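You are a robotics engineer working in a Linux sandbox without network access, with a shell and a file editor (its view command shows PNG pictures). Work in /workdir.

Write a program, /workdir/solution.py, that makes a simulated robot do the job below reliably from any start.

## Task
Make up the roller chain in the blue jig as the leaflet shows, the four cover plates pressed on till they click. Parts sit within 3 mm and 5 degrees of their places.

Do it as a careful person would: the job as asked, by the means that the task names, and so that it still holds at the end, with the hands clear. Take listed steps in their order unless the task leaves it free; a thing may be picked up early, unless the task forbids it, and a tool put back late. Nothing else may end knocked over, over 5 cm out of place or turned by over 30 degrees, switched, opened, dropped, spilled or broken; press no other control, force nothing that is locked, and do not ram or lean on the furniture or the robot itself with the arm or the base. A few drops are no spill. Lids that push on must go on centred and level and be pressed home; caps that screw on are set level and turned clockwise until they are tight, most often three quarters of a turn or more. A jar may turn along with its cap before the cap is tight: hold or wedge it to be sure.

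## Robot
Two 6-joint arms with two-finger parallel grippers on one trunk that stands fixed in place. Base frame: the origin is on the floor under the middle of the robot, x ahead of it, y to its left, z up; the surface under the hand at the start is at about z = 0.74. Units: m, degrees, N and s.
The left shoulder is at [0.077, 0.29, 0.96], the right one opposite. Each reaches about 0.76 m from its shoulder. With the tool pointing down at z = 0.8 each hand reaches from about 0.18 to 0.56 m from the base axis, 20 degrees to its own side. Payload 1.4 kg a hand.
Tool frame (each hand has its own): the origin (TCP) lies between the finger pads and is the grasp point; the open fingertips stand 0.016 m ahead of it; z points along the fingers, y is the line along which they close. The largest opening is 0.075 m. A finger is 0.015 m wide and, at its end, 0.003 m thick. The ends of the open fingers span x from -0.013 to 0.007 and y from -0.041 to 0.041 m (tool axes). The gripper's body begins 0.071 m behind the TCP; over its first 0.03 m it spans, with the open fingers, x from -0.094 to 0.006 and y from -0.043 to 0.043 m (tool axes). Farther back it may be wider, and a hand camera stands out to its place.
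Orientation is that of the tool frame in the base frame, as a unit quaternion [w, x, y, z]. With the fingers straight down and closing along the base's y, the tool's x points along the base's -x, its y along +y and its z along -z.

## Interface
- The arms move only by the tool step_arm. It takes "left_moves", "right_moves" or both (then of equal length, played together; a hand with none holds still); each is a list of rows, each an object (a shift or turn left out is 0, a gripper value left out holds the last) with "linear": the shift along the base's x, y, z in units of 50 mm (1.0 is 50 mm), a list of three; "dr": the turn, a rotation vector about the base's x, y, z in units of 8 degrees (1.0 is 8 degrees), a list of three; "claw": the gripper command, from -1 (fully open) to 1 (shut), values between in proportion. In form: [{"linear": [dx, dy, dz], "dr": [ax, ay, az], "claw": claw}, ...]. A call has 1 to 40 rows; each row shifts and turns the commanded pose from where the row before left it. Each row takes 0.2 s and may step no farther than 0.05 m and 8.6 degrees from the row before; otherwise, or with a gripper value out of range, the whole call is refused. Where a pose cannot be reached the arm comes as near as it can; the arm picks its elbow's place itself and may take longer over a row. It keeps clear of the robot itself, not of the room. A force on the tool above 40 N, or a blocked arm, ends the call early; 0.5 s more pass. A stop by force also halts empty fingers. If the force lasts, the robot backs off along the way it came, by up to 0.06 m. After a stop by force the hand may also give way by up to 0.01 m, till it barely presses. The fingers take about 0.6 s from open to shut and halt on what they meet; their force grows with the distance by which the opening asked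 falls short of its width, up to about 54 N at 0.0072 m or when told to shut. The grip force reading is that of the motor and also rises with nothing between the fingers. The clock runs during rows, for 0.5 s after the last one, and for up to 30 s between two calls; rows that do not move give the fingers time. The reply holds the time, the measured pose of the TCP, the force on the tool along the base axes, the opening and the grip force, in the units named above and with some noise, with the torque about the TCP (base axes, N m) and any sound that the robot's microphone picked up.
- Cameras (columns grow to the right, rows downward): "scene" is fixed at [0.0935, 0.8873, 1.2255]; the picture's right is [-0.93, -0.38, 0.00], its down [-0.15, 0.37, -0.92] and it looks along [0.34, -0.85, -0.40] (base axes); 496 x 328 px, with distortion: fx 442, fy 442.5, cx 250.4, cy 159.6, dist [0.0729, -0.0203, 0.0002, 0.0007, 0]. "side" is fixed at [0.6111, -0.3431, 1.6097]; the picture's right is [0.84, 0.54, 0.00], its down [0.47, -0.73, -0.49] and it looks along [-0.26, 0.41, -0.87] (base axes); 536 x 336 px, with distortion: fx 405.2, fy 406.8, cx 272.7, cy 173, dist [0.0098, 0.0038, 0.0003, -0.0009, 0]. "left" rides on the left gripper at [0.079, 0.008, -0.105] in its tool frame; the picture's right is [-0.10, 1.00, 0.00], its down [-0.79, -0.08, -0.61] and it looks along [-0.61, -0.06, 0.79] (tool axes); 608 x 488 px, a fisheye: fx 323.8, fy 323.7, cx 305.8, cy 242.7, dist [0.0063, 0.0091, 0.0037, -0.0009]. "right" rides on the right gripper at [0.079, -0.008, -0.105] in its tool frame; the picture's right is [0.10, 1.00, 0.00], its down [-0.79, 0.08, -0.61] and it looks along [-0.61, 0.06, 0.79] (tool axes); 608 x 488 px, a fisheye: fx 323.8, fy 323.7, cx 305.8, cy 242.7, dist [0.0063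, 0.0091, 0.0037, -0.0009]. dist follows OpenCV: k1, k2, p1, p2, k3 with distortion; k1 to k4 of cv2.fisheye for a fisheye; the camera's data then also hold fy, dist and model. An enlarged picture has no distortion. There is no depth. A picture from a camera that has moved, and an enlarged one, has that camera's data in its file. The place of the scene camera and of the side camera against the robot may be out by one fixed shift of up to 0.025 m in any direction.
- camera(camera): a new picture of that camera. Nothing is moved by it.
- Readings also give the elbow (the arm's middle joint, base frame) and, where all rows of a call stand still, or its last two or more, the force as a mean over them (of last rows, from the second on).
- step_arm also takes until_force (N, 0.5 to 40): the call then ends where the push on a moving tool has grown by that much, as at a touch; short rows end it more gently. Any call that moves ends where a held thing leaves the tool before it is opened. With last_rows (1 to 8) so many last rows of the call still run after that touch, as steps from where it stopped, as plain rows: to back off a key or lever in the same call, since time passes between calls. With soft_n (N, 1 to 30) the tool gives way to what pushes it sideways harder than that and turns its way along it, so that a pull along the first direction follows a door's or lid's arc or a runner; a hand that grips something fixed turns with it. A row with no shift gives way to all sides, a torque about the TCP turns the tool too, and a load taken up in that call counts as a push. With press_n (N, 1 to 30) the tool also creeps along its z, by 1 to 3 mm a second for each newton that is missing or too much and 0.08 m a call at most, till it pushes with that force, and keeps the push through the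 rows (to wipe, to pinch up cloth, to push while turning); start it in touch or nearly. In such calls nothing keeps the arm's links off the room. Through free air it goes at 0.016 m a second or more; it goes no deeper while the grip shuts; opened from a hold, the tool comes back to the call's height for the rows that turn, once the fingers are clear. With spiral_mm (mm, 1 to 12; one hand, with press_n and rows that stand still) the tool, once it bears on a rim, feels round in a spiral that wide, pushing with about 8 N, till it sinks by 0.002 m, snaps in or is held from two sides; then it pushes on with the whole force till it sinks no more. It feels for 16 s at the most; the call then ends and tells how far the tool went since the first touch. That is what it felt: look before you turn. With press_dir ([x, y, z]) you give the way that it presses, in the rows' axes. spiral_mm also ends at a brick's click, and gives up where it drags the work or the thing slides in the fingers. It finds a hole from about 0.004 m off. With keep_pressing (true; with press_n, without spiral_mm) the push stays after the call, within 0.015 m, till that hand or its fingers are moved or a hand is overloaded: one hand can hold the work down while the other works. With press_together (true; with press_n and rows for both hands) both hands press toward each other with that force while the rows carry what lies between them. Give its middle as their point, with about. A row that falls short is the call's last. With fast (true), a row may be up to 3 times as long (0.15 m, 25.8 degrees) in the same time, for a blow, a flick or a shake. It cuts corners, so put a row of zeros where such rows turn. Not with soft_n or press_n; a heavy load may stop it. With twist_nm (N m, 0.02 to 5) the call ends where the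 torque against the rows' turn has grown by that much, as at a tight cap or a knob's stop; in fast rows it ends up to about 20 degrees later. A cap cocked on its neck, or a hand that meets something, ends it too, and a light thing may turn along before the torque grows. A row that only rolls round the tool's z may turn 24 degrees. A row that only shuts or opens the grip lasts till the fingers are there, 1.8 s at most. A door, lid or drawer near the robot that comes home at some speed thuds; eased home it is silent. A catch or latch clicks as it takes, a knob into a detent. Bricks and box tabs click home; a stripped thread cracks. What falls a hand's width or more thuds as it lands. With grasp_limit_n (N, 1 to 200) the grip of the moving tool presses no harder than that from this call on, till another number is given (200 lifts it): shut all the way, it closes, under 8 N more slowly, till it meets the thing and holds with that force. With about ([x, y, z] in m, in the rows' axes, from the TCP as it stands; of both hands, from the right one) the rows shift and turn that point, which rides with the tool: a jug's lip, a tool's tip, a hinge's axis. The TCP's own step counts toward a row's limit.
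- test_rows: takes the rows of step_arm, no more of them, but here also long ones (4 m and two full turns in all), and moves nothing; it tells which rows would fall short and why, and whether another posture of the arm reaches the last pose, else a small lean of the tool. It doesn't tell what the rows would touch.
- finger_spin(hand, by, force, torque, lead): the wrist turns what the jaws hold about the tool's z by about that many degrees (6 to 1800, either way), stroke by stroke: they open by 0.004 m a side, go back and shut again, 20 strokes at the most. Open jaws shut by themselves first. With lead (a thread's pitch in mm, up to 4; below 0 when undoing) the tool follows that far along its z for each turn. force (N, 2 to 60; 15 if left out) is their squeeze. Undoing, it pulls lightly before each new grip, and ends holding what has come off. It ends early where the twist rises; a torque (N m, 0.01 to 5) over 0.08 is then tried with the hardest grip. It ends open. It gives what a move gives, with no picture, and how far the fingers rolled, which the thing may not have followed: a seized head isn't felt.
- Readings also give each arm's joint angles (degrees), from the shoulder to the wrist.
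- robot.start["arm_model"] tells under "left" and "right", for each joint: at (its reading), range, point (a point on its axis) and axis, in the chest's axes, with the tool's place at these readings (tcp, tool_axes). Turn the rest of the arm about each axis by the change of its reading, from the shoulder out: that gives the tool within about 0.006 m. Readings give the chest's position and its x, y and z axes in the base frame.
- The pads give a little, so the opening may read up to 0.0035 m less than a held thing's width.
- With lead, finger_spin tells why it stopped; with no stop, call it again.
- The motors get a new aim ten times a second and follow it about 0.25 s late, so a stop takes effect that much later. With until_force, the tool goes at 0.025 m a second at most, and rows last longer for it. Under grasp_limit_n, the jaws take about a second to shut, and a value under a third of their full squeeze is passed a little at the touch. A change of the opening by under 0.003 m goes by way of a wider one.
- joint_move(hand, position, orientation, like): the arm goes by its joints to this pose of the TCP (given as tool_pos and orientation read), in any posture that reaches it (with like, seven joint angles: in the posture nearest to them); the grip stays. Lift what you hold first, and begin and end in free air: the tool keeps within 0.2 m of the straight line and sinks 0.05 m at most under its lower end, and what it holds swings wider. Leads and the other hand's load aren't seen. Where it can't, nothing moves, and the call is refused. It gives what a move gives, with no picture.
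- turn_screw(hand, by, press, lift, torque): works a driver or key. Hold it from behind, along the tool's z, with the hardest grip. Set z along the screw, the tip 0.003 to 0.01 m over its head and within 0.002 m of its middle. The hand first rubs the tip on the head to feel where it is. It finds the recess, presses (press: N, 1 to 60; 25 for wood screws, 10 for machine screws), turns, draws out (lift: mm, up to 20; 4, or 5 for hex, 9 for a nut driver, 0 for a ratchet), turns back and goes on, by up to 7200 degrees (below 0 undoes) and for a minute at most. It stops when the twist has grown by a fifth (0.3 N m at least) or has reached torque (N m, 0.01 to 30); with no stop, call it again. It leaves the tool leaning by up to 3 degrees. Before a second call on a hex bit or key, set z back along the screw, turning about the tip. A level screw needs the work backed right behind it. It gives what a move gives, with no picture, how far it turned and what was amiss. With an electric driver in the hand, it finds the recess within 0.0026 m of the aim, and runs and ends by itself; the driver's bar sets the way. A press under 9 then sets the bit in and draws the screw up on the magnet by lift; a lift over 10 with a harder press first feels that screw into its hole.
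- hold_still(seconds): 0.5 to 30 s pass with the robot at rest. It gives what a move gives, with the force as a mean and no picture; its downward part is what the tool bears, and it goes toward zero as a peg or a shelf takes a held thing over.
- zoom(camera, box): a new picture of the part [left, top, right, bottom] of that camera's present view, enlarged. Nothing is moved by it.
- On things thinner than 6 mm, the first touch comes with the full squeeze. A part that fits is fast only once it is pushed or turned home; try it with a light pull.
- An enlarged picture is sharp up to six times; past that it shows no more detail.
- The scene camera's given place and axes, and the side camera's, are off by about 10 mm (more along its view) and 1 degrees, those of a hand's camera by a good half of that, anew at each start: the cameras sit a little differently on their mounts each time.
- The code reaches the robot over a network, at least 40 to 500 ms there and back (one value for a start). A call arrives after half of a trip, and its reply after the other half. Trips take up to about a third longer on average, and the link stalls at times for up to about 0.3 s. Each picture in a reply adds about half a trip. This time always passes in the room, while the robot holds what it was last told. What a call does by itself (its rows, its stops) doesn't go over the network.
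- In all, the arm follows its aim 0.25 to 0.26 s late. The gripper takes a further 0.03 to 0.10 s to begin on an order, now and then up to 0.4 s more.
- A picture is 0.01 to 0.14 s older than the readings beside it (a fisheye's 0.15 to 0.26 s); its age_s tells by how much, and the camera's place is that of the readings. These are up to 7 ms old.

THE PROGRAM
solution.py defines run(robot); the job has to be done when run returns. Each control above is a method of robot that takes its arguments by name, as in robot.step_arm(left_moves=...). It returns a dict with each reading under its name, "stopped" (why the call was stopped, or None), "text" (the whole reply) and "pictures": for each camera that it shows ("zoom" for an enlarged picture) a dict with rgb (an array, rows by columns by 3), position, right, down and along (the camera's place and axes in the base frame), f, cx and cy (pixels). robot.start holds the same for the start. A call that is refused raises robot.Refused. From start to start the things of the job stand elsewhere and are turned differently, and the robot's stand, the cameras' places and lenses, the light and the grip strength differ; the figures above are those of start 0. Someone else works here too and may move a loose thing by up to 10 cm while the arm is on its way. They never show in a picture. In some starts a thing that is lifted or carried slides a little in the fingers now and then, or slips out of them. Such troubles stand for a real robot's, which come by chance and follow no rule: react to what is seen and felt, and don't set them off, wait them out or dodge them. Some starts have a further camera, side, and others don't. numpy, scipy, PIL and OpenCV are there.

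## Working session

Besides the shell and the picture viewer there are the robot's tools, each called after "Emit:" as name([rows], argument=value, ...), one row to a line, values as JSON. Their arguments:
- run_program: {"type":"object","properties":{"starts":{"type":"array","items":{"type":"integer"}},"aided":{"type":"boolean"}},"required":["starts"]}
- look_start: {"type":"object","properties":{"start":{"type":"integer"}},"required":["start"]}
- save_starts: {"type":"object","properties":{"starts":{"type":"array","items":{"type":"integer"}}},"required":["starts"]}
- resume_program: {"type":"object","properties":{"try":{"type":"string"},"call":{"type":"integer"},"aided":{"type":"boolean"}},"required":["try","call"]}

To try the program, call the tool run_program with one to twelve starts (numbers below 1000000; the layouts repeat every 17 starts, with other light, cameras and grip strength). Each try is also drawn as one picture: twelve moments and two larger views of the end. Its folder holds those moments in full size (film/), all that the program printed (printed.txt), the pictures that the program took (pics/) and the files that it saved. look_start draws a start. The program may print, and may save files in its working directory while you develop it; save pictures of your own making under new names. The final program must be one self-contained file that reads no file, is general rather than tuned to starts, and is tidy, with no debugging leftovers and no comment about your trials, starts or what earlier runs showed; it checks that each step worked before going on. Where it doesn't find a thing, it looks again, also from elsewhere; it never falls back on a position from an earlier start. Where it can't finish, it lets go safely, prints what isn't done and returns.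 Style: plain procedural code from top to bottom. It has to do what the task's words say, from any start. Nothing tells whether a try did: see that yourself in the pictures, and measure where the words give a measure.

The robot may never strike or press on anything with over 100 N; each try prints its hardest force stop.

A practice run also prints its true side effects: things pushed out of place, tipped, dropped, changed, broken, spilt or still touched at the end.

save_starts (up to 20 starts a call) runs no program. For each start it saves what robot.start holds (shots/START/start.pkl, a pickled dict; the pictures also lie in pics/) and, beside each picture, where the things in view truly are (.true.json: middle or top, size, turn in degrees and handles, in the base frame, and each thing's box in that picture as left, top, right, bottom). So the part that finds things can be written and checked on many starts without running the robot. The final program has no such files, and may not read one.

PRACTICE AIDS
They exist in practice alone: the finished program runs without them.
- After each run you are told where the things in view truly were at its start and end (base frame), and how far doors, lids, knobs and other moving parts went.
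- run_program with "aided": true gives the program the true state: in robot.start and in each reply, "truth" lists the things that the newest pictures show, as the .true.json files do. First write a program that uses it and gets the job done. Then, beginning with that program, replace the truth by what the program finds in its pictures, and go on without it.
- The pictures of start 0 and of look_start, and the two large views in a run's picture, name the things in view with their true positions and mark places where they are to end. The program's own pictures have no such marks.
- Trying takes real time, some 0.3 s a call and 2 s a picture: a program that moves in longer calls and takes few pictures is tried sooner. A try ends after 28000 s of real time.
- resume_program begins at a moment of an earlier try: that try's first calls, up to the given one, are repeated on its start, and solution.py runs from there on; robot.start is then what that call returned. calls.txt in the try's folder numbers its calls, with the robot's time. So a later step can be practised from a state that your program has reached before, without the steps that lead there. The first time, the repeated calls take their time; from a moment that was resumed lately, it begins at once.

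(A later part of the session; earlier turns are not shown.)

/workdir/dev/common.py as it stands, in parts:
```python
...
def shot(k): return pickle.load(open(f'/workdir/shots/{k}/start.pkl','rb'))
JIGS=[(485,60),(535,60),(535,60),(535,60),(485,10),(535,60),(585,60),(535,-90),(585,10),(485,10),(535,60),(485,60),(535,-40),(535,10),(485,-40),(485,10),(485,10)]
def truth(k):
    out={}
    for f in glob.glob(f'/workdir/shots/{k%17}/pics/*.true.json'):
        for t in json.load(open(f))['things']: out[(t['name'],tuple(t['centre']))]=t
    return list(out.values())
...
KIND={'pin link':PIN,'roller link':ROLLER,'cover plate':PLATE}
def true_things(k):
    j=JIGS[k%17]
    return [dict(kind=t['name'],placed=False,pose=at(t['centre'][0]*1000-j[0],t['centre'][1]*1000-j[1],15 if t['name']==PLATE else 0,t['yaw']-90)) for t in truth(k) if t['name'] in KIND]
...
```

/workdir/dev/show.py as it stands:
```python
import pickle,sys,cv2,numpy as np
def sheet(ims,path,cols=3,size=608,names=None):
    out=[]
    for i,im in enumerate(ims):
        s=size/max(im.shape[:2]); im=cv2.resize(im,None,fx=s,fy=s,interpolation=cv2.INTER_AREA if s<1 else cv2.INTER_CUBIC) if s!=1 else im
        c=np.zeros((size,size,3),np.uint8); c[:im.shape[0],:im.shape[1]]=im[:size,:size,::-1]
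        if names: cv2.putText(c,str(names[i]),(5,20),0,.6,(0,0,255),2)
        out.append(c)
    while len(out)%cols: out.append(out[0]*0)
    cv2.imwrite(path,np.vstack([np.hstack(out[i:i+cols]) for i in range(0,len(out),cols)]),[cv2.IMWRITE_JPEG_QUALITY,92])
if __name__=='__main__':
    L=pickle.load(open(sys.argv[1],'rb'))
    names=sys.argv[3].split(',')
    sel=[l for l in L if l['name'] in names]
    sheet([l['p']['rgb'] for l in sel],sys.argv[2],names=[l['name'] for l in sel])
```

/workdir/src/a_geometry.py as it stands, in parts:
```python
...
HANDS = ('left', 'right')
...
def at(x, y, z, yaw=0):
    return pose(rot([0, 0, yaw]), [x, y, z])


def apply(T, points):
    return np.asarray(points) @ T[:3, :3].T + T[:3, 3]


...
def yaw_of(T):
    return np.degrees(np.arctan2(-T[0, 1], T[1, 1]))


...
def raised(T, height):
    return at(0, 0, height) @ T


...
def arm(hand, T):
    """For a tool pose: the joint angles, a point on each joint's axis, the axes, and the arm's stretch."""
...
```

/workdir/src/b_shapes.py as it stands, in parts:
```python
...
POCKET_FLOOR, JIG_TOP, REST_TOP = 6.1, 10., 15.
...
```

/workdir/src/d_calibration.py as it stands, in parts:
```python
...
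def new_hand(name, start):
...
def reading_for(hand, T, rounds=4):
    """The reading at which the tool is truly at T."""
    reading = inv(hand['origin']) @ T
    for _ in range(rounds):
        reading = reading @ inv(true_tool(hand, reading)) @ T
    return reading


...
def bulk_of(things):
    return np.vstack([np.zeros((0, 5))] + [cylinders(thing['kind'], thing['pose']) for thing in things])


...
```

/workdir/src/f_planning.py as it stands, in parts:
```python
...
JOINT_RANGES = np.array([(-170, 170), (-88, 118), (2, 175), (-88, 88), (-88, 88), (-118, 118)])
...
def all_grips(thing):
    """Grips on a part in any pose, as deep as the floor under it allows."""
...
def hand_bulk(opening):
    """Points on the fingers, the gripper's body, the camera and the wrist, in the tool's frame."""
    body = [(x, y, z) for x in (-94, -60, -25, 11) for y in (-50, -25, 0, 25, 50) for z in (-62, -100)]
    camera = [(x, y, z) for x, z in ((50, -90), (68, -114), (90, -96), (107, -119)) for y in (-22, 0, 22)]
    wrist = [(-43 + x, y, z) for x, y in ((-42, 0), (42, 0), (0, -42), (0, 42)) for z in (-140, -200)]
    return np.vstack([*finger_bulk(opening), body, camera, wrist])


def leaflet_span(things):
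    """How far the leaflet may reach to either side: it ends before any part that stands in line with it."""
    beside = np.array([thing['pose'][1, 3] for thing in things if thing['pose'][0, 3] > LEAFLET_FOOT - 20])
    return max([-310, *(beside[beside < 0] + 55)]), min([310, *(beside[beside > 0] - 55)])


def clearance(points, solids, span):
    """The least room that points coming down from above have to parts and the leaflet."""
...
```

```bash
cd /workdir; cat src/i_*.py src/e_*.py
```

```text
# ---------------------------------------------------------------- the job

STEPS = ((PIN, POCKETS, ()), (ROLLER, (-64., 0., 64.), (-128., 128.)), (ROLLER, (-128., 128.), ()), (PLATE, POCKETS, ()))


def empty_places(kind, places, things):
    filled = [thing['pose'][1, 3] for thing in things if thing['placed'] and thing['kind'] == kind]
    return [y for y in places if all(abs(y - other) > 10 for other in filled)]


def move_part(robot, hands, plan, things):
    """Takes a part to its place, or to a spot on the way there; False if that went wrong.

    After a mishap the part is put back where it came from, or sought where it has fallen."""
    thing, y, hand, grip, spot = plan
    known, upright = count(thing['kind'], things), not astray(thing)
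    park(robot, hands[hand is hands[0]])
    done = take(robot, hand, thing, grip, things)
    home, start = thing['pose'], middle_of(thing)
    if done and (put_in(robot, hand, y, things) if spot is None else put_down(robot, hand, spot, things)):
        return True
    thing.setdefault('failed', []).append((hand['name'], grip['tilt']))
    if holding(hand) and not put_down(robot, hand, home, things) and holding(hand):
        put_down(robot, hand, at(*free_spots(things)[0], 0), things)
    if hand['held']:
        print('A %s slipped out of the %s hand.' % (thing['kind'], hand['name']))
        hand['held'] = None
    if count(thing['kind'], things) < known:
        stop = tool(hand)[:3, 3]
        seek(robot, hand, thing['kind'], [(start + stop) / 2, stop, start][:1 + 2 * (norm((stop - start)[:2]) > 60)], things)
    return False


def lay_parts(robot, hands, things):
    """Lays all parts into the jig in the leaflet's order; False if it has to give up."""
    setbacks = searches = 0
    while setbacks < 14 and searches < 4:
        to_do = [(kind, empty, list(later)) for kind, places, later in STEPS if (empty := empty_places(kind, places, things))]
        if not to_do:
            return True
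        kind, places, later = to_do[0]
        plan = next_move([hand for hand in hands if hand['found_jig']], kind, places, later, things)
        if plan is None:
            searches += 1
            survey(robot, hands, things, VIEWS, kind)
        elif move_part(robot, hands, plan, things) and plan[-1] is None:
            setbacks = searches = 0
        else:
            setbacks += 1
    return False


def press_home(robot, hands, plate, things):
    """Presses a plate, harder each time, till it has clicked and is seen to lie on the roller links."""
    hand = press_plan(hands, plate, things)[0]
    park(robot, hands[hand is hands[0]])
    seat = at(*plate['pose'][:2, 3], SEAT[PLATE], yaw_of(plate['pose']))
    for depth in (9., 13., 18., 24.):
        press(robot, hand, plate, depth, things)
        if check_seated(robot, hand, plate, seat, things) and plate['clicked'] and plate['pose'][2, 3] < SEAT[PLATE] + 1.2:
            return True
    return False


def run(robot):
    hands, things = [new_hand(name, robot.start) for name in HANDS], []
    for hand in hands:
        fit_mount(hand, hand['lens'])
    survey(robot, hands, things, VIEWS[:3])
    if lay_parts(robot, hands, things):
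        for plate in sorted((thing for thing in things if thing['placed'] and thing['kind'] == PLATE),
                            key=lambda plate: -plate['pose'][1, 3]):
            if not press_home(robot, hands, plate, things):
                print('Not done: the cover plate at %.0f mm from the middle is not pressed home.' % plate['pose'][1, 3])
    for kind, places, _ in STEPS:
        for y in empty_places(kind, places, things):
            print('Not done: no %s at %.0f mm from the middle of the jig.' % (kind, y))
    for hand in hands:
        park(robot, hand)


# ---------------------------------------------------------------- finding parts

def edge_field(picture, image, blur):
    """For each pixel, its edge strength times the cosine and sine of twice the edge's direction."""
    gx, gy = [np.atleast_3d(cv2.Sobel(picture[image], cv2.CV_32F, *order, scale=1 / 8)) for order in ((1, 0), (0, 1))]
    floor = (.035 * (norm(picture['smooth'], axis=-1) + 50)) ** 2
    field = np.stack([(gx * gx - gy * gy).sum(-1), 2 * (gx * gy).sum(-1)], -1)
    field *= (picture['clear'] / ((gx * gx + gy * gy).sum(-1) + floor))[..., None]
    return cv2.GaussianBlur(field.astype(np.float32), (0, 0), blur)


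def lobe_edges(kind):
    """What one end of a part shows, whichever way the part is turned, to an eye on the side of +x."""
    top = HEIGHT[kind]
    foot = ring(0, 1.5, 13, 14)
    foot = foot[foot[:, 0] > -5]
    if kind == PIN:
        return np.vstack([foot, ring(0, top - .5, 4.5, 6), *flanks(0, 5, 8, top - 2, np.array([1e3, 0]), 5)])
    if kind == ROLLER:
        return np.vstack([foot[foot[:, 0] > 3], ring(0, top, 13, 12), ring(0, top, 6, 8)])
    return np.vstack([ring(0, top / 2, 13, 12), ring(0, top, 5.5, 10)])


def plausible(picture, kind, T):
    """Whether a loose part could stand there, clear of the jig and the leaflet, and has its kind's colour."""
    x, y = abs(T[:2, 3])
    if (x < 35 and y < 185) or (T[0, 3] > LEAFLET_FOOT - 8 and y < 200) or norm(eye_in(picture, T)) > 490:
        return False
    face = figure_eight(HEIGHT[kind] if kind != PIN else 3.5)[:, :3] * [.75, .9, 1]
    face = visible(picture, T, face, cylinders(kind, T))
    if not len(face):
        return False
    uv = pixels(picture, apply(inv(picture['pose']) @ T, face))
    if kind == PLATE:
        return sample(picture['brass'], uv).mean() > 150 and norm(eye_in(picture, T)) < 400
    red, green, blue = np.median(sample(picture['smooth'], uv), 0) / picture['white']
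    return blue > .65 * red and (green > .3 if kind == PIN else green < .7)


def candidates(picture, kind, z, area, cell, most):
    """The likeliest poses of upright parts of a kind at height z in an area (x0, x1, y0, y1): two ends a pitch apart."""
    x, y = np.meshgrid(np.arange(area[0], area[1], cell), np.arange(area[2], area[3], cell))
    places, eye = np.stack([x, y, 0 * x + z], -1), picture['pose'][:3, 3]
    in_camera = apply(inv(picture['pose']), places + [0, 0, HEIGHT[kind] / 2])
    seen = (sample(picture['clear'], pixels(picture, in_camera)) > 0) & (in_camera[..., 2] > 10)
    if not seen.any():
        return []
    blur = max(.6, .5 * cell * picture['f'] / np.median(norm(in_camera[seen], axis=1)))
    field = edge_field(picture, 'brass' if kind == PLATE else 'smooth', blur)
    toward = unit((eye - places[seen]) * [1, 1, 0])
    axes = np.stack([toward, np.cross(UP, toward), 0 * toward + UP], 1)
    model, ends = lobe_edges(kind), np.zeros(x.shape, np.float32)
    for edge in model:
        uv, n = project(picture, np.eye(4), np.c_[places[seen] + edge[:3] @ axes, edge[3:] @ axes])
        ends[seen] += (sample(field, uv) * np.c_[n[:, 0] ** 2 - n[:, 1] ** 2, 2 * n[:, 0] * n[:, 1]]).sum(1) / len(model)
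    peaks = np.argwhere((ends == cv2.dilate(ends, np.ones((5, 5), np.uint8))) & (ends > .15))[:, ::-1]
    yaws = np.arange(0, 360, 3.)
    reach = 32 / cell * np.c_[-np.sin(np.radians(yaws)), np.cos(np.radians(yaws))]
    found = []
    for peak in peaks:
        other = sample(ends, peak + reach)
        i = other.argmax()
        middle = np.array([area[0], area[2]]) + cell * (peak + reach[i] / 2)
        found.append((min(ends[peak[1], peak[0]], 1.5 * other[i]) + other[i], at(*middle, z, yaws[i])))
    best = []
    for score, T in sorted(found, key=lambda item: -item[0]):
        if score > .3 and len(best) < most and all(norm(gap(T, B)[:3]) > 6 for B in best) and plausible(picture, kind, T):
            best.append(T)
    return best


def find_parts(picture):
    """The loose upright parts that a whole picture shows, the clearest first."""
    found = []
    for kind, z in ((PIN, 0), (ROLLER, 0), (PLATE, REST_TOP), (PLATE, 0)):
        for T in candidates(picture, kind, z, TABLE_AREA, 2., 8):
            result = fit_part(picture, kind, T, sigmas(3, 3, 2, .5, .5, 8), (2, 1.5, 1, 1, .8, .8))
            if result['score'] > .52 and result['count'] > 60 and plausible(picture, kind, result['pose']):
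                found.append(dict(kind=kind, pose=result['pose'], placed=False, score=result['score'],
                                  distance=norm(eye_in(picture, T))))
    parts = []
    for part in sorted(found, key=lambda part: -part['score']):
        if not any(overlap(picture, part, other) for other in parts):
            parts.append(part)
    return parts


def fallen_turns(kind):
    """The ways in which a part can lie on a flat floor."""
    rolls = {PIN: (0, LYING_ROLL[PIN], -LYING_ROLL[PIN]), ROLLER: (0, LYING_ROLL[ROLLER]), PLATE: (0,)}[kind]
    return [rot([0, 0, yaw]) @ rot([0, roll, 0]) for roll in rolls for yaw in range(0, 180, 12)]


def scan(picture, kind, turns, tiles, things, most):
    """The likeliest poses of a part with one of these turns, its middle within 15 mm of a tile (x, y, floor)."""
    def place(points):
        return pixels(picture, apply(inv(picture['pose']), points))

    free = dict(picture, clear=picture['clear'].copy())
    for thing in (thing for thing in things if kind != PLATE or thing['kind'] == PLATE):
        mask(free, apply(inv(picture['pose']) @ thing['pose'], hull(thing['kind']) * 1.06))
    field = edge_field(free, 'brass' if kind == PLATE else 'smooth', picture['f'] / 200)
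    grid = np.array([(x, y, 0) for x in np.arange(-14, 15, 2.8) for y in np.arange(-14, 15, 2.8)])
    found = []
    for tile in tiles:
        middle = np.add(tile, [0, 0, 10])
        if norm(sample(field, place(middle + 1.6 * grid)), axis=1).mean() < .04:
            continue
        shifts = place(middle + grid) - place(middle)
        for R in turns:
            T = rested(kind, R, *tile)
            uv, n = project(picture, T, part_edges(kind, eye_in(picture, T))[::2])
            scores = (sample(field, uv + shifts[:, None]) * np.c_[n[:, 0] ** 2 - n[:, 1] ** 2, 2 * n.prod(1)]).sum(2).mean(1)
            found.append((scores.max(), at(*grid[scores.argmax()]) @ T))
    return [T for _, T in sorted(found, key=lambda item: -item[0])[:most]]


def find_fallen(picture, kind, things, turns, tiles):
    """Parts of a kind, in any pose, that aren't among the things; the clearest first."""
    solids, widths, parts = bulk_of(things), np.multiply(picture['f'] / 324, (3, 2, 2, 1.5, 1, 1, .8, .8)), []
    fits = [fit_part(picture, kind, T, sigmas(4, 4, 4, 12, 12, 12), widths, solids)
            for T in scan(picture, kind, turns, tiles, things, 40)]
    for result in sorted(fits, key=lambda result: -result['score']):
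        part = dict(kind=kind, pose=right_way_up(kind, result['pose']), placed=False, score=result['score'], distance=0.)
        if (result['count'] > .5 * len(part_edges(kind, eye_in(picture, part['pose'])))
                and not any(overlap(picture, part, other) for other in parts)
                and all(norm(middle_of(part) - middle_of(thing)) > 14 for thing in things if thing['kind'] == kind)):
            parts.append(part)
    return parts


def tiles_round(point, radius):
    """Tiles that cover the table, the jig and the chain's top round a point, up to the leaflet's foot."""
    return [(x, y, floor) for x in range(-255, TABLE_AREA[1], 30) for y in range(*TABLE_AREA[2:], 30)
            if np.hypot(x - point[0], y - point[1]) < radius and (x < LEAFLET_FOOT + 10 or abs(y) > 120)
            for floor in ((JIG_TOP, 40.) if abs(x) < 30 and abs(y) < 180 else (0.,))]


def overlap(picture, one, other):
    """Whether two parts fill nearly the same place, or lie on nearly the same line of sight."""
    a, b = [middle_of(part) - picture['pose'][:3, 3] for part in (one, other)]
    return norm(a - b) < 26 or norm(np.cross(a, unit(b))) < 14


def update_map(picture, things):
    """Brings the list of things up to date with a whole picture."""
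    found = find_parts(picture)
    for thing in [thing for thing in things if not thing['placed']]:
        same = [part for part in found if part['kind'] == thing['kind'] and apart(part, thing) < 22 and not astray(thing)]
        others = bulk_of([other for other in things if other is not thing])
        if same:
            found = [part for part in found if part is not same[0]]
            if same[0]['distance'] < max(thing['distance'] + 40, 320):
                thing.update(same[0], pose=same_way(same[0]['pose'], thing['pose']))
        elif norm(eye_in(picture, thing['pose'])) < 350:
            result = fit_part(picture, thing['kind'], thing['pose'], sigmas(4, 4, 2, 1, 1, 4), (4, 3, 2, 1.5, 1, 1), others)
            if result['score'] > .52 and result['count'] > 60:
                thing.update(pose=result['pose'], score=result['score'], distance=norm(eye_in(picture, thing['pose'])))
            elif result['score'] < .4 and result['count'] > 90:
                forget(things, thing)
    things += [part for part in found if all(apart(part, thing) > 26 for thing in things)]


def astray(thing):
    """Whether a loose part has fallen over or lies on the jig."""
    x, y, _ = abs(middle_of(thing))
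    return not thing['placed'] and (lean_of(thing['kind'], thing['pose']) > 7 or (x < 38 and y < 185))


def same_way(T, other):
    """Of a part's pose and that pose turned end for end, the one nearer to the other."""
    return T if T[:3, 1] @ other[:3, 1] > 0 else T @ at(0, 0, 0, 180)


def apart(one, other):
    return norm((middle_of(one) - middle_of(other))[:2])


def forget(things, thing):
    things[:] = [other for other in things if other is not thing]
```

```bash
cd /workdir; cat src/c_*.py src/d_*.py; cat dev/dbg.py dev/common.py
```

```text
# ---------------------------------------------------------------- pictures

def given_camera_pose(picture):
    return pose(np.array([picture['right'], picture['down'], picture['along']]).T, 1000 * picture['position'])


def pixels(picture, points):
    """Where points, given in the camera's axes, appear in a fisheye picture or an enlarged one."""
    x, y, z = np.moveaxis(points, -1, 0)
    if picture.get('model') == 'fisheye':
        r = np.hypot(x, y) + 1e-9
        angle = np.arctan2(r, z)
        scale = angle * np.polyval([*picture['dist'][::-1], 1], angle * angle) / r
    else:
        scale = 1 / np.maximum(z, 1e-3)
    return np.stack([picture['f'] * x * scale + picture['cx'],
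                     picture.get('fy', picture['f']) * y * scale + picture['cy']], -1)


def sample(image, uv):
    """The image's values at these pixel places; zero outside it."""
    flat = uv.reshape(-1, 2).astype(np.float32)
    padded = np.resize(flat, (len(flat) // 512 + 1, 512, 2))
    values = cv2.remap(image, padded, None, cv2.INTER_LINEAR)
    return values.reshape(-1, *image.shape[2:])[:len(flat)].reshape(*uv.shape[:-1], *image.shape[2:])


def prepared(picture, camera):
    """The picture with its camera's pose in the world and the images that the searches work on."""
    smooth = cv2.GaussianBlur(picture['rgb'].astype(np.float32), (0, 0), .7)
    white = np.percentile(smooth[::4, ::4].reshape(-1, 3), 80, axis=0)
    red, green, blue = np.moveaxis(smooth / white, -1, 0)
    brass = 200 * np.clip(((green - blue) / (red + .03) - .27) / .16, 0, 1).astype(np.float32)
    return dict(picture, pose=camera, smooth=smooth, white=white, brass=brass, clear=np.ones(brass.shape, np.uint8))


def mask(picture, in_camera):
    """Strikes what these points span from the picture's clear part."""
    outline = cv2.convexHull(pixels(picture, in_camera[in_camera[:, 2] > 10]).round().astype(np.int32))
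    cv2.fillConvexPoly(picture['clear'], outline, 0)


def mask_gripper(picture, mount, width):
    body = np.array([(x, y, -56) for x in (-94, -40, 11) for y in np.linspace(-62, 62, 9)] + [(0, -62, -100), (0, 62, -100)])
    for bulk in (*finger_bulk(width), body):
        mask(picture, apply(inv(mount), bulk))
    if picture.get('model') == 'fisheye':
        v, u = np.indices(picture['clear'].shape)
        picture['clear'][np.hypot(u - picture['cx'], v - picture['cy']) > 1.08 * picture['f']] = 0
    picture['clear'] = cv2.erode(picture['clear'], np.ones((5, 5), np.uint8), borderValue=0)


def project(picture, T, edges):
    """Pixel places of the edges of a thing at pose T, and the normals of the edges in the picture."""
    C = inv(picture['pose']) @ T
    points = apply(C, edges[..., :3])
    uv = pixels(picture, points)
    along = unit(pixels(picture, points + .1 * edges[..., 3:] @ C[:3, :3].T) - uv)
    return uv, along[..., ::-1] * [-1, 1]


def eye_in(picture, T):
    return apply(inv(T), picture['pose'][:3, 3])


def visible(picture, T, edges, solids):
    points = apply(T, edges[:, :3])
    in_camera = apply(inv(picture['pose']), points)
    seen = (sample(picture['clear'], pixels(picture, in_camera)) > 0) & (in_camera[:, 2] > 10)
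    if len(solids):
        seen[seen] = ~hidden(points[seen], picture['pose'][:3, 3], solids)
    return edges[seen]


def edge_peaks(image, uv, normals, reach):
    """The steps in the image along each normal: how far off they lie, and their strength from 0 to 1."""
    steps = np.arange(-reach - 2, reach + 3)
    lines = uv[:, None] + steps[:, None] * normals[:, None]
    along = (normals[:, ::-1] * [1, -1])[:, None]
    values = np.mean([sample(image, lines + k * along) for k in (-1.2, 0, 1.2)], 0).reshape(len(uv), len(steps), -1)
    slope = norm(values[:, 2:] - values[:, :-2], axis=-1) / 2
    before, here, after = slope[:, :-2], slope[:, 1:-1], slope[:, 2:]
    peak = (here >= before) & (here > after)
    offsets = steps[2:-2] + np.where(peak, .5 * (before - after) / np.minimum(before - 2 * here + after, -1e-9), 0)
    contrast = here / (norm(values[:, 2:-2], axis=-1) + 50)
    return offsets, peak * contrast ** 2 / (contrast ** 2 + .03 ** 2)


def fit(picture, T, edges_at, spread, widths, pivot=None, image='smooth', step=np.zeros(6)):
    """Moves a thing from pose T till its edges lie on the picture's.

    edges_at(pose) gives the visible edges; spread is the covariance of the step (see nudged) that is expected, and
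    widths are the distances in pixels over which edges attract in each round. Gives the pose, the step to it, that
    step's covariance and the share of the edges that were found."""
    prior, start = inv(spread), T
    pivot = T[:3, 3] if pivot is None else pivot
    for width in widths:
        T = nudged(start, step, pivot)
        edges = edges_at(T)
        if len(edges) < 20:
            return dict(pose=start, step=np.zeros(6), spread=spread, score=0., count=0)
        uv, normals = project(picture, T, edges)
        offsets, strength = edge_peaks(picture[image], uv, normals, int(3 * width) + 2)
        slopes = np.stack([((project(picture, nudged(start, step + d, pivot), edges)[0] - uv) * normals).sum(1) / .01
                           for d in .01 * np.eye(6)], 1)
        change = np.zeros(6)
        for _ in range(5):
            match = strength * np.exp(-.5 * ((offsets - (slopes @ change)[:, None]) / width) ** 2)
            total = match.sum(1)
            weighted = slopes.T * (total / (total + .15) / (2 * width) ** 2)
            information = weighted @ slopes + prior
            change = np.linalg.solve(information, weighted @ ((match * offsets).sum(1) / (total + 1e-9)) - prior @ step)
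        step = step + change
    return dict(pose=nudged(start, step, pivot), step=step, spread=inv(information), score=match.max(1).mean(),
                count=len(edges))


def sigmas(*values):
    return np.diag(np.square(values, dtype=float))


def fit_part(picture, kind, T, spread, widths, solids=np.zeros((0, 5)), image='smooth'):
    def edges_at(P):
        return visible(picture, P, part_edges(kind, eye_in(picture, P)), solids)
    return fit(picture, T, edges_at, spread, widths, apply(T, [0, 0, HEIGHT[kind] / 2]), image)


# ---------------------------------------------------------------- where the hands truly are
# The readings are some degrees off. Each hand keeps an estimate of its errors (six joint offsets, four sags under
# the arm's weight, the place of its base against the jig, the seat of its tool), which each sight of the jig improves.

ERROR_SIZES = np.r_[[2.] * 6, [1.] * 4, 20, 20, 8, .5, .5, 4, [1.5] * 3, [.6] * 3]
UNEXPLAINED = sigmas(1.5, 1.5, 1.5, .3, .3, .3)
DRIFT = sigmas(*np.r_[[.03] * 10, .6, .6, .6, [0] * 9])
TABLE_IN_BASE = 740.


def new_hand(name, start):
    reading, picture = tool_reading(start, name), start['pictures'][name]
    mount = inv(reading) @ given_camera_pose(picture)
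    return dict(name=name, reading=reading, width=1000 * start[name + '_gripper_width'],
                given_mount=mount, mount=mount, lens=picture, origin=at(0, 0, -TABLE_IN_BASE),
                slack=np.zeros(6), found_jig=False, held=None, clicked=False, bearing=0.,
                errors=np.zeros(len(ERROR_SIZES)), spread=sigmas(*ERROR_SIZES))


def true_tool(hand, reading, errors=None):
    """The tool's pose in the world when the arm gives this reading."""
    errors = hand['errors'] if errors is None else errors
    _, points, axes, _ = arm(hand['name'], reading)
    centres = np.array([points[1:3].mean(0), points[2:4].mean(0), points[4], apply(reading, [-30, 0, -80])])
    angles = errors[:6].copy()
    for i, usual in zip((1, 2, 3, 4), (1000, 500, 150, 70)):
        lever = [1.5, 1., .8, .8][i - 1:] @ (centres[i - 1:] - points[i])
        angles[i] += errors[5 + i] * (lever[0] * axes[i, 1] - lever[1] * axes[i, 0]) / usual
    T = reading @ nudged(np.eye(4), errors[16:])
    for i in reversed(range(6)):
        T = nudged(T, np.r_[0, 0, 0, angles[i] * axes[i]], points[i])
    return nudged(hand['origin'] @ T, errors[10:16], np.zeros(3))


def reading_for(hand, T, rounds=4):
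    """The reading at which the tool is truly at T."""
    reading = inv(hand['origin']) @ T
    for _ in range(rounds):
        reading = reading @ inv(true_tool(hand, reading)) @ T
    return reading


def hand_picture(hand, raw):
    """A picture of the hand's camera, placed in the world."""
    reading = given_camera_pose(raw) @ inv(hand['given_mount'])
    picture = prepared(dict(raw, reading=reading), true_tool(hand, reading) @ hand['mount'])
    mask_gripper(picture, hand['mount'], hand['width'])
    return picture


def fit_mount(hand, raw):
    """Finds the fingers in a picture, and so the camera's true place on the hand."""
    picture, edges = prepared(raw, hand['given_mount']), finger_edges(hand['width'])
    picture['dark'] = np.minimum(picture['smooth'], 130)
    tries = [fit(picture, np.eye(4), lambda T: edges, sigmas(5, 5, 5, .5, .5, .5), (5, 3, 2, 1.5, 1, 1), image='dark',
                 step=np.r_[hand['given_mount'][:3, :2] @ [across, down], 0, 0, 0])
             for across in (-5, 0, 5) for down in (-5, 0, 5)]
    best = max(tries, key=lambda result: result['score'])
    if best['score'] > .5:
        hand['mount'] = inv(best['pose']) @ hand['given_mount']
    return best


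def blueness(picture):
    red, green, blue = np.moveaxis(picture['smooth'], -1, 0)
    return 200 * np.clip(((blue - red) / (blue + red + 20) - .12) / .2, 0, 1) * (blue > 1.1 * green)


def place_jig_roughly(hand, picture):
    """Sets the hand's world on the blue bar that the picture shows; False if it shows none."""
    x, y = np.meshgrid(np.arange(-900, 900, 3.), np.arange(-900, 900, 3.))
    in_camera = apply(inv(picture['pose']), np.stack([x, y, 0 * x + 7], -1))
    blue = (sample(blueness(picture), pixels(picture, in_camera)) > 100) & (in_camera[..., 2] > 10)
    count, labels = cv2.connectedComponents(cv2.morphologyEx(blue.astype(np.uint8), cv2.MORPH_CLOSE, np.ones((5, 5))))
    for label in range(1, count):
        middle, size, angle = cv2.minAreaRect(np.c_[x[labels == label], y[labels == label]].astype(np.float32))
        if 300 < max(size) < 440 and 40 < min(size) < 100:
            yaw = (angle + (90 if size[0] > size[1] else 0) + 90) % 180 - 90
            hand['origin'] = inv(at(*middle, 0, yaw)) @ hand['origin']
            return True
    return False


def bulk_of(things):
    return np.vstack([np.zeros((0, 5))] + [cylinders(thing['kind'], thing['pose']) for thing in things])


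def sight_jig(hand, picture, things):
    """Fits the jig, with the parts that lie in it, and improves the hand's errors by it.

    Gives the jig's pose as this picture shows it (the picture's own pose is improved too), or None."""
    def camera(errors):
        return true_tool(hand, picture['reading'], errors) @ hand['mount']

    def outline_at(T):
        return visible(picture, T, jig_outline(eye_in(picture, T)), solids)

    def edges_at(T):
        seen = dict(picture, pose=inv(T) @ picture['pose'])
        edges = [jig_edges(seen['pose'][:3, 3])]
        for thing in (thing for thing in things if thing['placed']):
            own = part_edges(thing['kind'], eye_in(seen, thing['pose']))
            own = np.c_[apply(thing['pose'], own[:, :3]), own[:, 3:] @ thing['pose'][:3, :3].T]
            edges.append(own[own[:, 2] > JIG_TOP])
        return visible(seen, np.eye(4), np.vstack(edges), solids)

    solids, picture['blue'] = bulk_of(things), blueness(picture)
    hand['spread'] = hand['spread'] + DRIFT
    for _ in range(3):
        picture['pose'] = camera(hand['errors'])
        pivot = apply(picture['pose'], [0, 0, 130])
        lever = at(*pivot)
        slopes = np.stack([gap(lever, camera(hand['errors'] + d) @ inv(picture['pose']) @ lever) / .01
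                           for d in .01 * np.eye(len(ERROR_SIZES))], 1)
        expected = slopes @ hand['spread'] @ slopes.T + UNEXPLAINED
        rough = fit(picture, np.eye(4), outline_at, expected, (12, 8, 5, 3), pivot, 'blue')
        starts = [rough['step']] + [np.r_[depth * picture['pose'][:3, 2], 0, 0, 0] for depth in range(-12, 9, 4)]
        fine = max((fit(picture, np.eye(4), edges_at, expected, (3, 2, 1.5, 1, 1, 1), pivot, step=step) for step in starts),
                   key=lambda result: result['score'])
        if fine['score'] < .4 or fine['count'] < 80:
            return None
        gain = hand['spread'] @ slopes.T @ inv(expected)
        hand['errors'] = hand['errors'] - gain @ fine['step']
        if norm(fine['step'] * [1, 1, 1, 4, 4, 4]) < 8:
            break
    hand['spread'] = hand['spread'] + gain @ (fine['spread'] - expected) @ gain.T
    in_camera = inv(picture['pose']) @ fine['pose']
    picture['pose'] = camera(hand['errors'])
    return picture['pose'] @ in_camera


# ================================================================ development hooks
import time as _time, pickle as _pickle, sys as _sys
np.set_printoptions(suppress=True,linewidth=200,precision=1,floatmode='fixed',sign=' ')
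_S=dict(n=0,t=0,depth=0,robot=None,pic=None,ims=[],last=None,hands=None,things=None)
_out=open('log.txt','w')
def _log(*a): print('%4d %6.1f'%(_S['n'],_S['t']),'  '*_S['depth'],*a,file=_out,flush=True)
def _p(T): return '(%.1f %.1f %.1f|%.1f %.1f %.1f)'%(*T[:3,3],*turn_of(at(0,0,0,-yaw_of(T))@T)[:2],yaw_of(T))
class _Robot:
    def __init__(s,r): s.r=r; s.start=r.start; s.Refused=r.Refused
    def __getattr__(s,k):
        def f(**kw):
            rep=getattr(s.r,k)(**kw); _S['n']+=1; _S['t']=rep.get('time',_S['t'])
            odd=[l for l in rep.get('text','').split('\n') if l and 'joints allow' not in l and not l.startswith('stopped') and not any(l.startswith(x) for x in ('time','left_','right_','chest','pic','It is shown'))]
            if k=='step_arm':
                h='left' if 'left_moves' in kw else 'right'; extra={a:b for a,b in kw.items() if 'moves' not in a}
                if rep['stopped'] or extra or any(w in rep['text'] for w in ('click','thud','sound','heard')): _log('!!',extra,rep['stopped'],odd,'F',rep[h+'_contact_force'],'w',rep[h+'_gripper_width'])
            return rep
        return f
def _wrap(name,before=None,after=None):
    f=globals()[name]
    def g(*a,**k):
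        if before: _log(name,before(*a,**k)); _S['depth']+=1
        r=f(*a,**k)
        if before: _S['depth']-=1
        if after:
            m=after(r,*a,**k)
            if m is not None: _log('<'+name,m)
        return r
    globals()[name]=g
def _dots(p,T,E,col):
    if 'im' not in p: p['im']=np.ascontiguousarray(p['rgb'][...,::-1]).copy(); p['n']=_S['n']
    if len(E):
        for q in project(p,T,E)[0]:
            if abs(q).max()<5000: cv2.circle(p['im'],tuple(np.round(q*16).astype(int).tolist()),12,col,-1,cv2.LINE_AA,4)
    cv2.imwrite('o%04d.jpg'%p['n'],p['im'],[cv2.IMWRITE_JPEG_QUALITY,80])
_fit=fit
def fit(*a,**k):
    r=_fit(*a,**k); _S.setdefault('sc',[]).append(r['score']); return r
def _scores(): s=_S.get('sc',[]); _S['sc']=[]; return ' '.join('%.2f'%x for x in s[-4:])
def _after_refit(r,p,thing,things,*a,**k):
    T=thing['pose']; _dots(p,T,visible(p,T,part_edges(thing['kind'],eye_in(p,T)),bulk_of([t for t in things if t is not thing])),(0,255,0) if r else (0,0,255))
    return '%s %s %s'%(r,_p(T),_scores())
def _after_jig(r,hand,p,things):
    if r is not None: _dots(p,r,visible(p,r,jig_edges(eye_in(p,r)),bulk_of(things)),(0,200,255))
    return '%s %s'%(None if r is None else _p(r),_scores())
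def _map(things): return ' '.join('%s%s(%d,%d,%d)'%(t['kind'][0],'~'*bool(astray(t)),*t['pose'][:3,3]) for t in sorted(things,key=lambda t:t['kind']))
def _quiet(f):
    def g(r,*a,**k):
        m=f(r,*a,**k); return m if (r is None or r is False or _S['depth']<=1 and not _S.get('held')) else (_S.__setitem__('note',_S.get('note','')+' '+m[-4:]),None)[1]
    return g
_wrap('refit',None,_quiet(_after_refit)); _wrap('sight_jig',None,_quiet(_after_jig))
_sh=sight_held
def sight_held(*a):
    _S['held']=True; _S['note']=''; r=_sh(*a); _S['held']=False; return r
_wrap('steer',None,lambda r,robot,hand,T,*a,**k:'%s miss %s'%(r,gap(tool(hand),T)))
_wrap('move',None,lambda r,robot,hand,poses,*a,**k:('touch miss %s F %s'%(gap(tool(hand),poses[-1]),r[hand['name']+'_contact_force'])) if k.get('touch') else None)
_wrap('update_map',None,lambda r,p,things:(_scores(),_map([t for t in things if not t['placed']]))[1])
_wrap('survey',lambda *a:'')
_wrap('take',lambda robot,hand,thing,grip,things:'%s %s %s tilt %d width %d'%(hand['name'],thing['kind'],_p(thing['pose']),grip['tilt'],grip['width']),lambda r,robot,hand,*a:'%s width %.1f'%(r,hand['width']))
def _h(hand): return '(%.1f %.1f %.1f|%.1f)'%(*hand['hold'][:3,3],np.degrees(np.arctan2(hand['hold'][0,2],-hand['hold'][2,2])))
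_wrap('sight_held',None,lambda r,robot,hand,things:'None width %.1f'%hand['width'] if r is None else 'in jig %s hold %s%s'%(_p(inv(r)@tool(hand)@hand['hold']),_h(hand),_S['note']))
_wrap('put_in',lambda robot,hand,y,things:'%d'%y,lambda r,*a:'%s'%r)
_wrap('put_down',lambda robot,hand,spot,things:_p(spot),lambda r,*a:'%s'%r)
_wrap('press',lambda robot,hand,thing,force,things:'%s %s'%(hand['name'],force),lambda r,robot,hand,*a:'%s'%hand['clicked'])
_wrap('check_seated',lambda *a:'',lambda r,robot,hand,thing,*a:'%s %s %s'%(r,_p(thing['pose']),_S.pop('note','')[-10:]))
_wrap('seek',lambda robot,hand,kind,points,things:'%s %s'%(kind,np.array(points)[:,:2].ravel()))
_wrap('find_fallen',None,lambda r,*a:' '.join('%.2f(%d,%d,%d l%d)'%(f['score'],*middle_of(f),lean_of(f['kind'],f['pose'])) for f in r[:3]))
_nm=next_move
def next_move(hands,kind,places,later,things):
    _pickle.dump(dict(hands=[{k:v for k,v in h.items() if k!='lens'} for h in hands],lens=[{k:v for k,v in h['lens'].items() if k!='rgb'} for h in hands],things=things),open('state%04d.pkl'%_S['n'],'wb'))
    return _nm(hands,kind,places,later,things)
_run=run
def run(robot):
    t0=_time.time(); _run(_Robot(robot)); print('calls',_S['n'],'sim',_S['t'],'real %.0f'%(_time.time()-t0),'cpu %.0f'%_time.process_time())
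import pickle,glob,json,sys,time
sys.path.insert(0,'/workdir/dev')
for f in sorted(glob.glob('/workdir/src/[a-y]_*.py')): exec(compile(open(f).read(),f,'exec'))
from show import sheet
np.set_printoptions(suppress=True,linewidth=200,precision=2,floatmode='fixed',sign=' ')
def ray(p,uv):
    q=(np.array(uv,float)-[p['cx'],p['cy']])/[p['f'],p.get('fy',p['f'])]
    if p.get('model')=='fisheye':
        r=norm(q); t=r
        for _ in range(8): t=r/np.polyval([*p['dist'][::-1],1],t*t)
        return np.r_[q/r*np.sin(t),np.cos(t)]
    return unit(np.r_[q,1])
def shot(k): return pickle.load(open(f'/workdir/shots/{k}/start.pkl','rb'))
JIGS=[(485,60),(535,60),(535,60),(535,60),(485,10),(535,60),(585,60),(535,-90),(585,10),(485,10),(535,60),(485,60),(535,-40),(535,10),(485,-40),(485,10),(485,10)]
def truth(k):
    out={}
    for f in glob.glob(f'/workdir/shots/{k%17}/pics/*.true.json'):
        for t in json.load(open(f))['things']: out[(t['name'],tuple(t['centre']))]=t
    return list(out.values())
def dots(p,T,E,im=None,scale=1,col=(255,0,0),r=14):
    im=cv2.resize(p['rgb'],None,fx=scale,fy=scale,interpolation=cv2.INTER_CUBIC) if im is None else im
    if len(E):
        for q in project(p,T,E)[0]:
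            if abs(q).max()<5000: cv2.circle(im,tuple(np.round(((q+.5)*scale-.5)*16).astype(int).tolist()),r,col,-1,cv2.LINE_AA,4)
    return im
def pedges(p,kind,T): return visible(p,T,part_edges(kind,eye_in(p,T)),np.zeros((0,5)))
def unpack(p):
    if 'jpg' in p: p['rgb']=cv2.imdecode(p.pop('jpg'),1)
    return p
def bundle(views,model,names,widths=(2,2,1.5,1.5,1.2,1.2,1.2),show=True,damp=2.):
    for w in widths:
        A=np.eye(len(names))*damp; b=np.zeros(len(names)); G={}; sc=[]
        for i,v in enumerate(views):
            p,T=v['p'],v['T']; E,ok=model(v,T); v['score']=0
            if ok.sum()<20: continue
            uv,n=project(p,T,E[ok]); where,s=edge_peaks(p['smooth'],uv,n,int(3*w)+2)
            J=[((project(p,nudged(T,d),E[ok])[0]-uv)*n).sum(1)/1e-3 for d in np.eye(6)*1e-3]
            for k in names:
                D[k]+=1e-4; e=model(v,T)[0]; D[k]-=1e-4
                J.append(((project(p,T,e[ok])[0]-uv)*n).sum(1)/1e-4 if len(e)==len(E) else np.zeros(ok.sum()))
            J=np.stack(J,1); J[abs(J).max(1)>1e3]=0
            k=s*np.exp(-.5*(where/w)**2); tot=k.sum(1); wt=tot/(tot+.15); aim=(k*where).sum(1)/(tot+1e-9)
            sc.append(k.max(1).mean()); v['res']=(E[ok],aim,wt); v['score']=sc[-1]
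            g=G.setdefault(v.get('key',i),[0,0,[]]); g[0]=g[0]+(J.T*wt)@J; g[1]=g[1]+(J.T*wt)@aim; g[2].append(v)
        for g in G.values():
            H=g[0]; Hi=inv(H[:6,:6]+np.diag(g[2][0].get('stiff',[.01]*6))); B=H[:6,6:]
            A+=H[6:,6:]-B.T@Hi@B; b+=g[1][6:]-B.T@Hi@g[1][:6]; g+=[Hi,B]
        dg=np.linalg.solve(A,b)
        for k,d in zip(names,dg): D[k]+=d
        for H,g,vs,Hi,B in G.values():
            for v in vs: v['T']=nudged(v['T'],Hi@(g[:6]-B@dg))
    if show: print('%.3f'%np.mean(sc),{k:round(float(D[k]),2) for k in names},np.sqrt(np.diag(inv(A))))
def mask_of(p,T,E,solids):
    idx=np.c_[E,np.arange(len(E))]; ok=np.zeros(len(E),bool); ok[visible(p,T,idx,solids)[:,6].astype(int)]=True; return ok
KIND={'pin link':PIN,'roller link':ROLLER,'cover plate':PLATE}
def true_things(k):
    j=JIGS[k%17]
    return [dict(kind=t['name'],placed=False,pose=at(t['centre'][0]*1000-j[0],t['centre'][1]*1000-j[1],15 if t['name']==PLATE else 0,t['yaw']-90)) for t in truth(k) if t['name'] in KIND]
D={}
import re,os
def run_pics(run):
    """call number -> picture file stem"""
    d='/workdir/runs/'+run
    calls=[int(l.split()[0]) for l in open(d+'/calls.txt') if l.split()[-1] in('zoom','camera')]
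    fs=[f[:-5] for f in sorted(glob.glob(d+'/pics/*.json'),key=lambda f:int(os.path.basename(f).split('_')[0])) if '/000_' not in f and 'true' not in f]
    return dict(zip(calls,fs))
def load_pic(stem):
    p=json.load(open(stem+'.json')); p={k:np.array(v) if isinstance(v,list) else v for k,v in p.items()}
    p['rgb']=np.ascontiguousarray(cv2.imread(stem+'.png')[...,::-1]); return p
def state(run,n):
    f=max(f for f in glob.glob('/workdir/runs/%s/state*.pkl'%run) if int(f[-8:-4])<=n); s=pickle.load(open(f,'rb'))
    for h,l in zip(s['hands'],s['lens']): h['lens']=l
    return s
def log(run): return [(int(l[:4]),l[12:].strip()) for l in open('/workdir/runs/%s/log.txt'%run)]
```

```bash
cd /workdir; export OMP_NUM_THREADS=1; cat > dev/why.py <<'EOF'
exec(open('/workdir/dev/common.py').read())
def why(hand, T, grip, solids, span):
    tool = T @ grip['tool']
    reading = reading_for(hand, tool, 1)
    (joints, _, _, stretch), above = arm(hand['name'], reading), arm(hand['name'], raised(reading, 50))[0]
    play = min(np.minimum(angles - JOINT_RANGES[:, 0], JOINT_RANGES[:, 1] - angles).min() + spare for angles, spare in ((joints, 0), (above, 5)))
    bulk = hand_bulk(grip['opening']); points = apply(tool, bulk); x, y, z = points.T
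    floor = np.where((abs(x) < 33) & (abs(y) < 183), np.where(abs(abs(y) - 144) < 12, 16, JIG_TOP), -5)
    return 'stretch %.0f play %.0f parts %.1f leaf %.1f body %.1f floor %.1f'%(stretch,play,clearance(points, solids, (0,-1000)),clearance(points, solids[:0], span),(z - np.maximum(floor, 0) + 3)[bulk[:, 2] < -60].min(),(z-floor).min())
k=int(sys.argv[1]); xy=np.array(list(map(float,sys.argv[2:4])))
S=shot(k); hands=[new_hand(h,S) for h in HANDS]; things=true_things(k)
for h in hands: h['origin']=at(-JIGS[k][0],-JIGS[k][1],-740)
print([(t['kind'][0],*t['pose'][:2,3].round().astype(int).tolist(),round(yaw_of(t['pose']))) for t in things], leaflet_span(things))
t=min(things,key=lambda t:norm(t['pose'][:2,3]-xy)); h=hands[int(xy[1]+JIGS[k][1]<0)]
so=bulk_of([o for o in things if o is not t and o['kind']!=sys.argv[4]]); sp=leaflet_span(things)
G=all_grips(t); G.sort(key=lambda g: arm(h['name'],reading_for(h,t['pose']@g['tool'],1))[3])
for g in G[:14]: print(g['tilt'],g['width'],g['opening'],'%.1f'%g['cost'],'yaw %.0f'%yaw_of(t['pose']@g['tool']),why(h,t['pose'],g,so,sp))
EOF
python3 dev/why.py 9 171 -279 'pin link'; python3 dev/why.py 8 201 295 x
```

```text
[('p', -126, 255, -87), ('p', 86, 226, 100), ('p', -154, 352, 9), ('p', 52, 54, 160), ('r', 123, 323, 106), ('r', -166, -27, 166), ('r', -80, 162, -30), ('r', 90, -97, 169), ('r', 171, -279, 167), ('c', -128, -255, -169), ('c', -71, -246, -174), ('c', -14, -237, -170), ('c', 43, -228, -168)] (np.float64(-224.0), np.float64(268.0))
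57 58.0 69.0 6.4 yaw -13 stretch 399 play 64 parts -6.9 leaf 0.5 body 13.1 floor 15.1
57 58.0 75.0 0.0 yaw -13 stretch 402 play 63 parts -5.6 leaf -3.4 body 8.9 floor 10.9
52 58.0 69.0 6.4 yaw -13 stretch 414 play 64 parts 5.3 leaf -0.7 body 27.1 floor 27.2
52 58.0 75.0 0.0 yaw -13 stretch 415 play 63 parts 1.1 leaf -3.3 body 22.9 floor 22.9
45 58.0 69.0 6.4 yaw -13 stretch 437 play 62 parts 22.4 leaf -0.6 body 44.2 floor 27.2
45 58.0 75.0 0.0 yaw -13 stretch 438 play 61 parts 18.2 leaf -3.4 body 40.0 floor 22.9
-25 58.0 69.0 6.4 yaw 167 stretch 440 play -44 parts 31.4 leaf -4.1 body 58.7 floor 27.2
-25 58.0 75.0 0.0 yaw 167 stretch 441 play -44 parts 27.2 leaf -7.3 body 54.4 floor 22.9
35 58.0 75.0 0.0 yaw -13 stretch 475 play 55 parts 42.1 leaf -4.7 body 63.9 floor 22.9
35 58.0 69.0 6.4 yaw -13 stretch 475 play 55 parts 46.3 leaf -1.8 body 68.1 floor 27.2
-12 58.0 69.0 6.4 yaw 167 stretch 490 play -44 parts 55.5 leaf -1.4 body 83.1 floor 27.2
-12 58.0 75.0 0.0 yaw 167 stretch 490 play -44 parts 51.2 leaf -4.2 body 78.9 floor 22.9
25 58.0 75.0 0.0 yaw -13 stretch 515 play 17 parts 64.7 leaf -7.1 body 86.5 floor 22.9
25 58.0 69.0 6.4 yaw -13 stretch 515 play 17 parts 68.9 leaf -4.3 body 90.7 floor 27.2
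[('p', -120, 206, -25), ('p', 15, 249, 38), ('p', 201, 295, 22), ('p', -149, 298, 35), ('r', -74, 59, -65), ('r', -129, -27, -176), ('r', -64, -125, 85), ('r', 65, -6, -177), ('r', -162, -135, -93), ('c', -151, -249, -173), ('c', -94, -244, -178), ('c', -36, -239, -174), ('c', 22, -234, -172)] (-310, np.float64(240.0))
61 42.3 53.3 6.4 yaw 22 stretch 523 play 12 parts 11.9 leaf -12.7 body 10.5 floor 12.5
61 42.3 64.3 3.4 yaw 22 stretch 524 play 12 parts 11.9 leaf -16.6 body 6.0 floor 8.0
61 42.3 53.3 6.4 yaw 22 stretch 524 play 12 parts 11.9 leaf -13.9 body 6.0 floor 8.0
61 42.3 64.3 0.0 yaw 22 stretch 526 play 12 parts 14.7 leaf -17.9 body 6.2 floor 8.2
57 42.3 53.3 6.4 yaw 22 stretch 534 play 12 parts 15.4 leaf -12.0 body 22.2 floor 24.2
57 42.3 53.3 6.4 yaw 22 stretch 534 play 12 parts 10.9 leaf -13.4 body 17.7 floor 19.7
57 42.3 64.3 0.0 yaw 22 stretch 535 play 12 parts 11.8 leaf -17.7 body 18.0 floor 20.0
57 42.3 64.3 0.0 yaw 22 stretch 536 play 12 parts 11.8 leaf -17.7 body 13.5 floor 15.5
52 42.3 53.3 6.4 yaw 22 stretch 548 play 12 parts 16.4 leaf -12.6 body 31.7 floor 31.8
52 42.3 53.3 6.4 yaw 22 stretch 548 play 12 parts 16.4 leaf -11.8 body 36.2 floor 36.3
52 42.3 64.3 0.0 yaw 22 stretch 549 play 12 parts 17.5 leaf -17.3 body 27.5 floor 27.5
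52 42.3 64.3 0.0 yaw 22 stretch 549 play 12 parts 17.5 leaf -16.7 body 32.0 floor 32.0
61 10.3 21.3 8.4 yaw -43 stretch 559 play 12 parts 101.9 leaf 43.7 body 10.5 floor 12.5
61 10.3 32.3 5.4 yaw -43 stretch 559 play 12 parts 101.9 leaf 43.7 body 6.0 floor 8.0
```

```bash
cd /workdir; export OMP_NUM_THREADS=1; cat > dev/t1.py <<'EOF'
exec(open('/workdir/dev/common.py').read())
names=set()
for k in range(17):
    j=JIGS[k]; row=[]
    for t in truth(k):
        names.add(t['name'])
        if t['name'] not in KIND: row.append('%s(%d,%d|%s y%d)'%(t['name'][:7],t['centre'][0]*1000-j[0],t['centre'][1]*1000-j[1],'x'.join('%d'%(1000*s) for s in t['size']),t['yaw']))
    print(k,' '.join(sorted(set(row))))
print(names)
EOF
python3 dev/t1.py | cut -c1-420; ls shots/8/pics
```

```text
0 cover p(-26,-217|230x44x15 y11) leaflet(194,-79|420x121x295 y-91) small t(-95,400|30x30x11 y-102)
1 cover p(-48,-264|230x44x15 y3) leaflet(189,0|420x121x295 y-90) small t(-95,400|30x30x11 y-102)
2 cover p(-23,-223|230x44x15 y11) largest(0,395|45x45x18 y-80) small t(-95,400|30x30x11 y-102)
3 cover p(-80,-287|230x44x15 y-3) largest(0,395|45x45x18 y-80) small t(-95,400|30x30x11 y-102)
4 large t(-70,475|38x38x14 y-91) largest(0,395|45x45x18 y-80) small t(-95,400|30x30x11 y-102)
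5 cover p(-72,-272|230x44x15 y14) large t(-70,475|38x38x14 y-91) small t(-95,400|30x30x11 y-102)
6 cover p(-71,-267|230x44x15 y5) small t(-95,400|30x30x11 y-102)
7 large t(-70,475|38x38x14 y-91) largest(0,395|45x45x18 y-80) small t(-95,400|30x30x11 y-102)
8 cover p(-65,-242|230x44x15 y5)
9 cover p(-42,-241|230x44x15 y9) leaflet(194,-10|420x121x295 y-90) small t(-95,400|30x30x11 y-102)
10 cover p(-64,-285|230x44x15 y-6) largest(0,395|45x45x18 y-80) small t(-95,400|30x30x11 y-102)
11 cover p(-59,-276|230x44x15 y4) largest(0,395|45x45x18 y-80) small t(-95,400|30x30x11 y-102)
12 cover p(-74,-233|230x44x15 y-20) largest(0,395|45x45x18 y-80) small t(-95,400|30x30x11 y-102)
13 cover p(-64,-257|230x44x15 y-8) large t(-70,475|38x38x14 y-91) small t(-95,400|30x30x11 y-102)
14 cover p(-18,-281|230x44x15 y-3) largest(0,395|45x45x18 y-80) small t(-95,400|30x30x11 y-102)
15 cover p(-23,-270|230x44x15 y-2) largest(0,395|45x45x18 y-80) small t(-95,400|30x30x11 y-102)
16 cover p(34,-229|230x44x15 y10) leaflet(192,45|420x121x295 y-89) small t(-95,400|30x30x11 y-102)
{'large thread die', 'roller link', 'pin link', 'small thread die', 'largest thread die', 'cover plate', 'cover plate rest', 'leaflet'}
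000_left.json
000_left.png
000_left.true.json
000_right.json
000_right.png
000_right.true.json
000_scene.json
000_scene.png
000_scene.true.json
000_side.json
000_side.png
000_side.true.json
```

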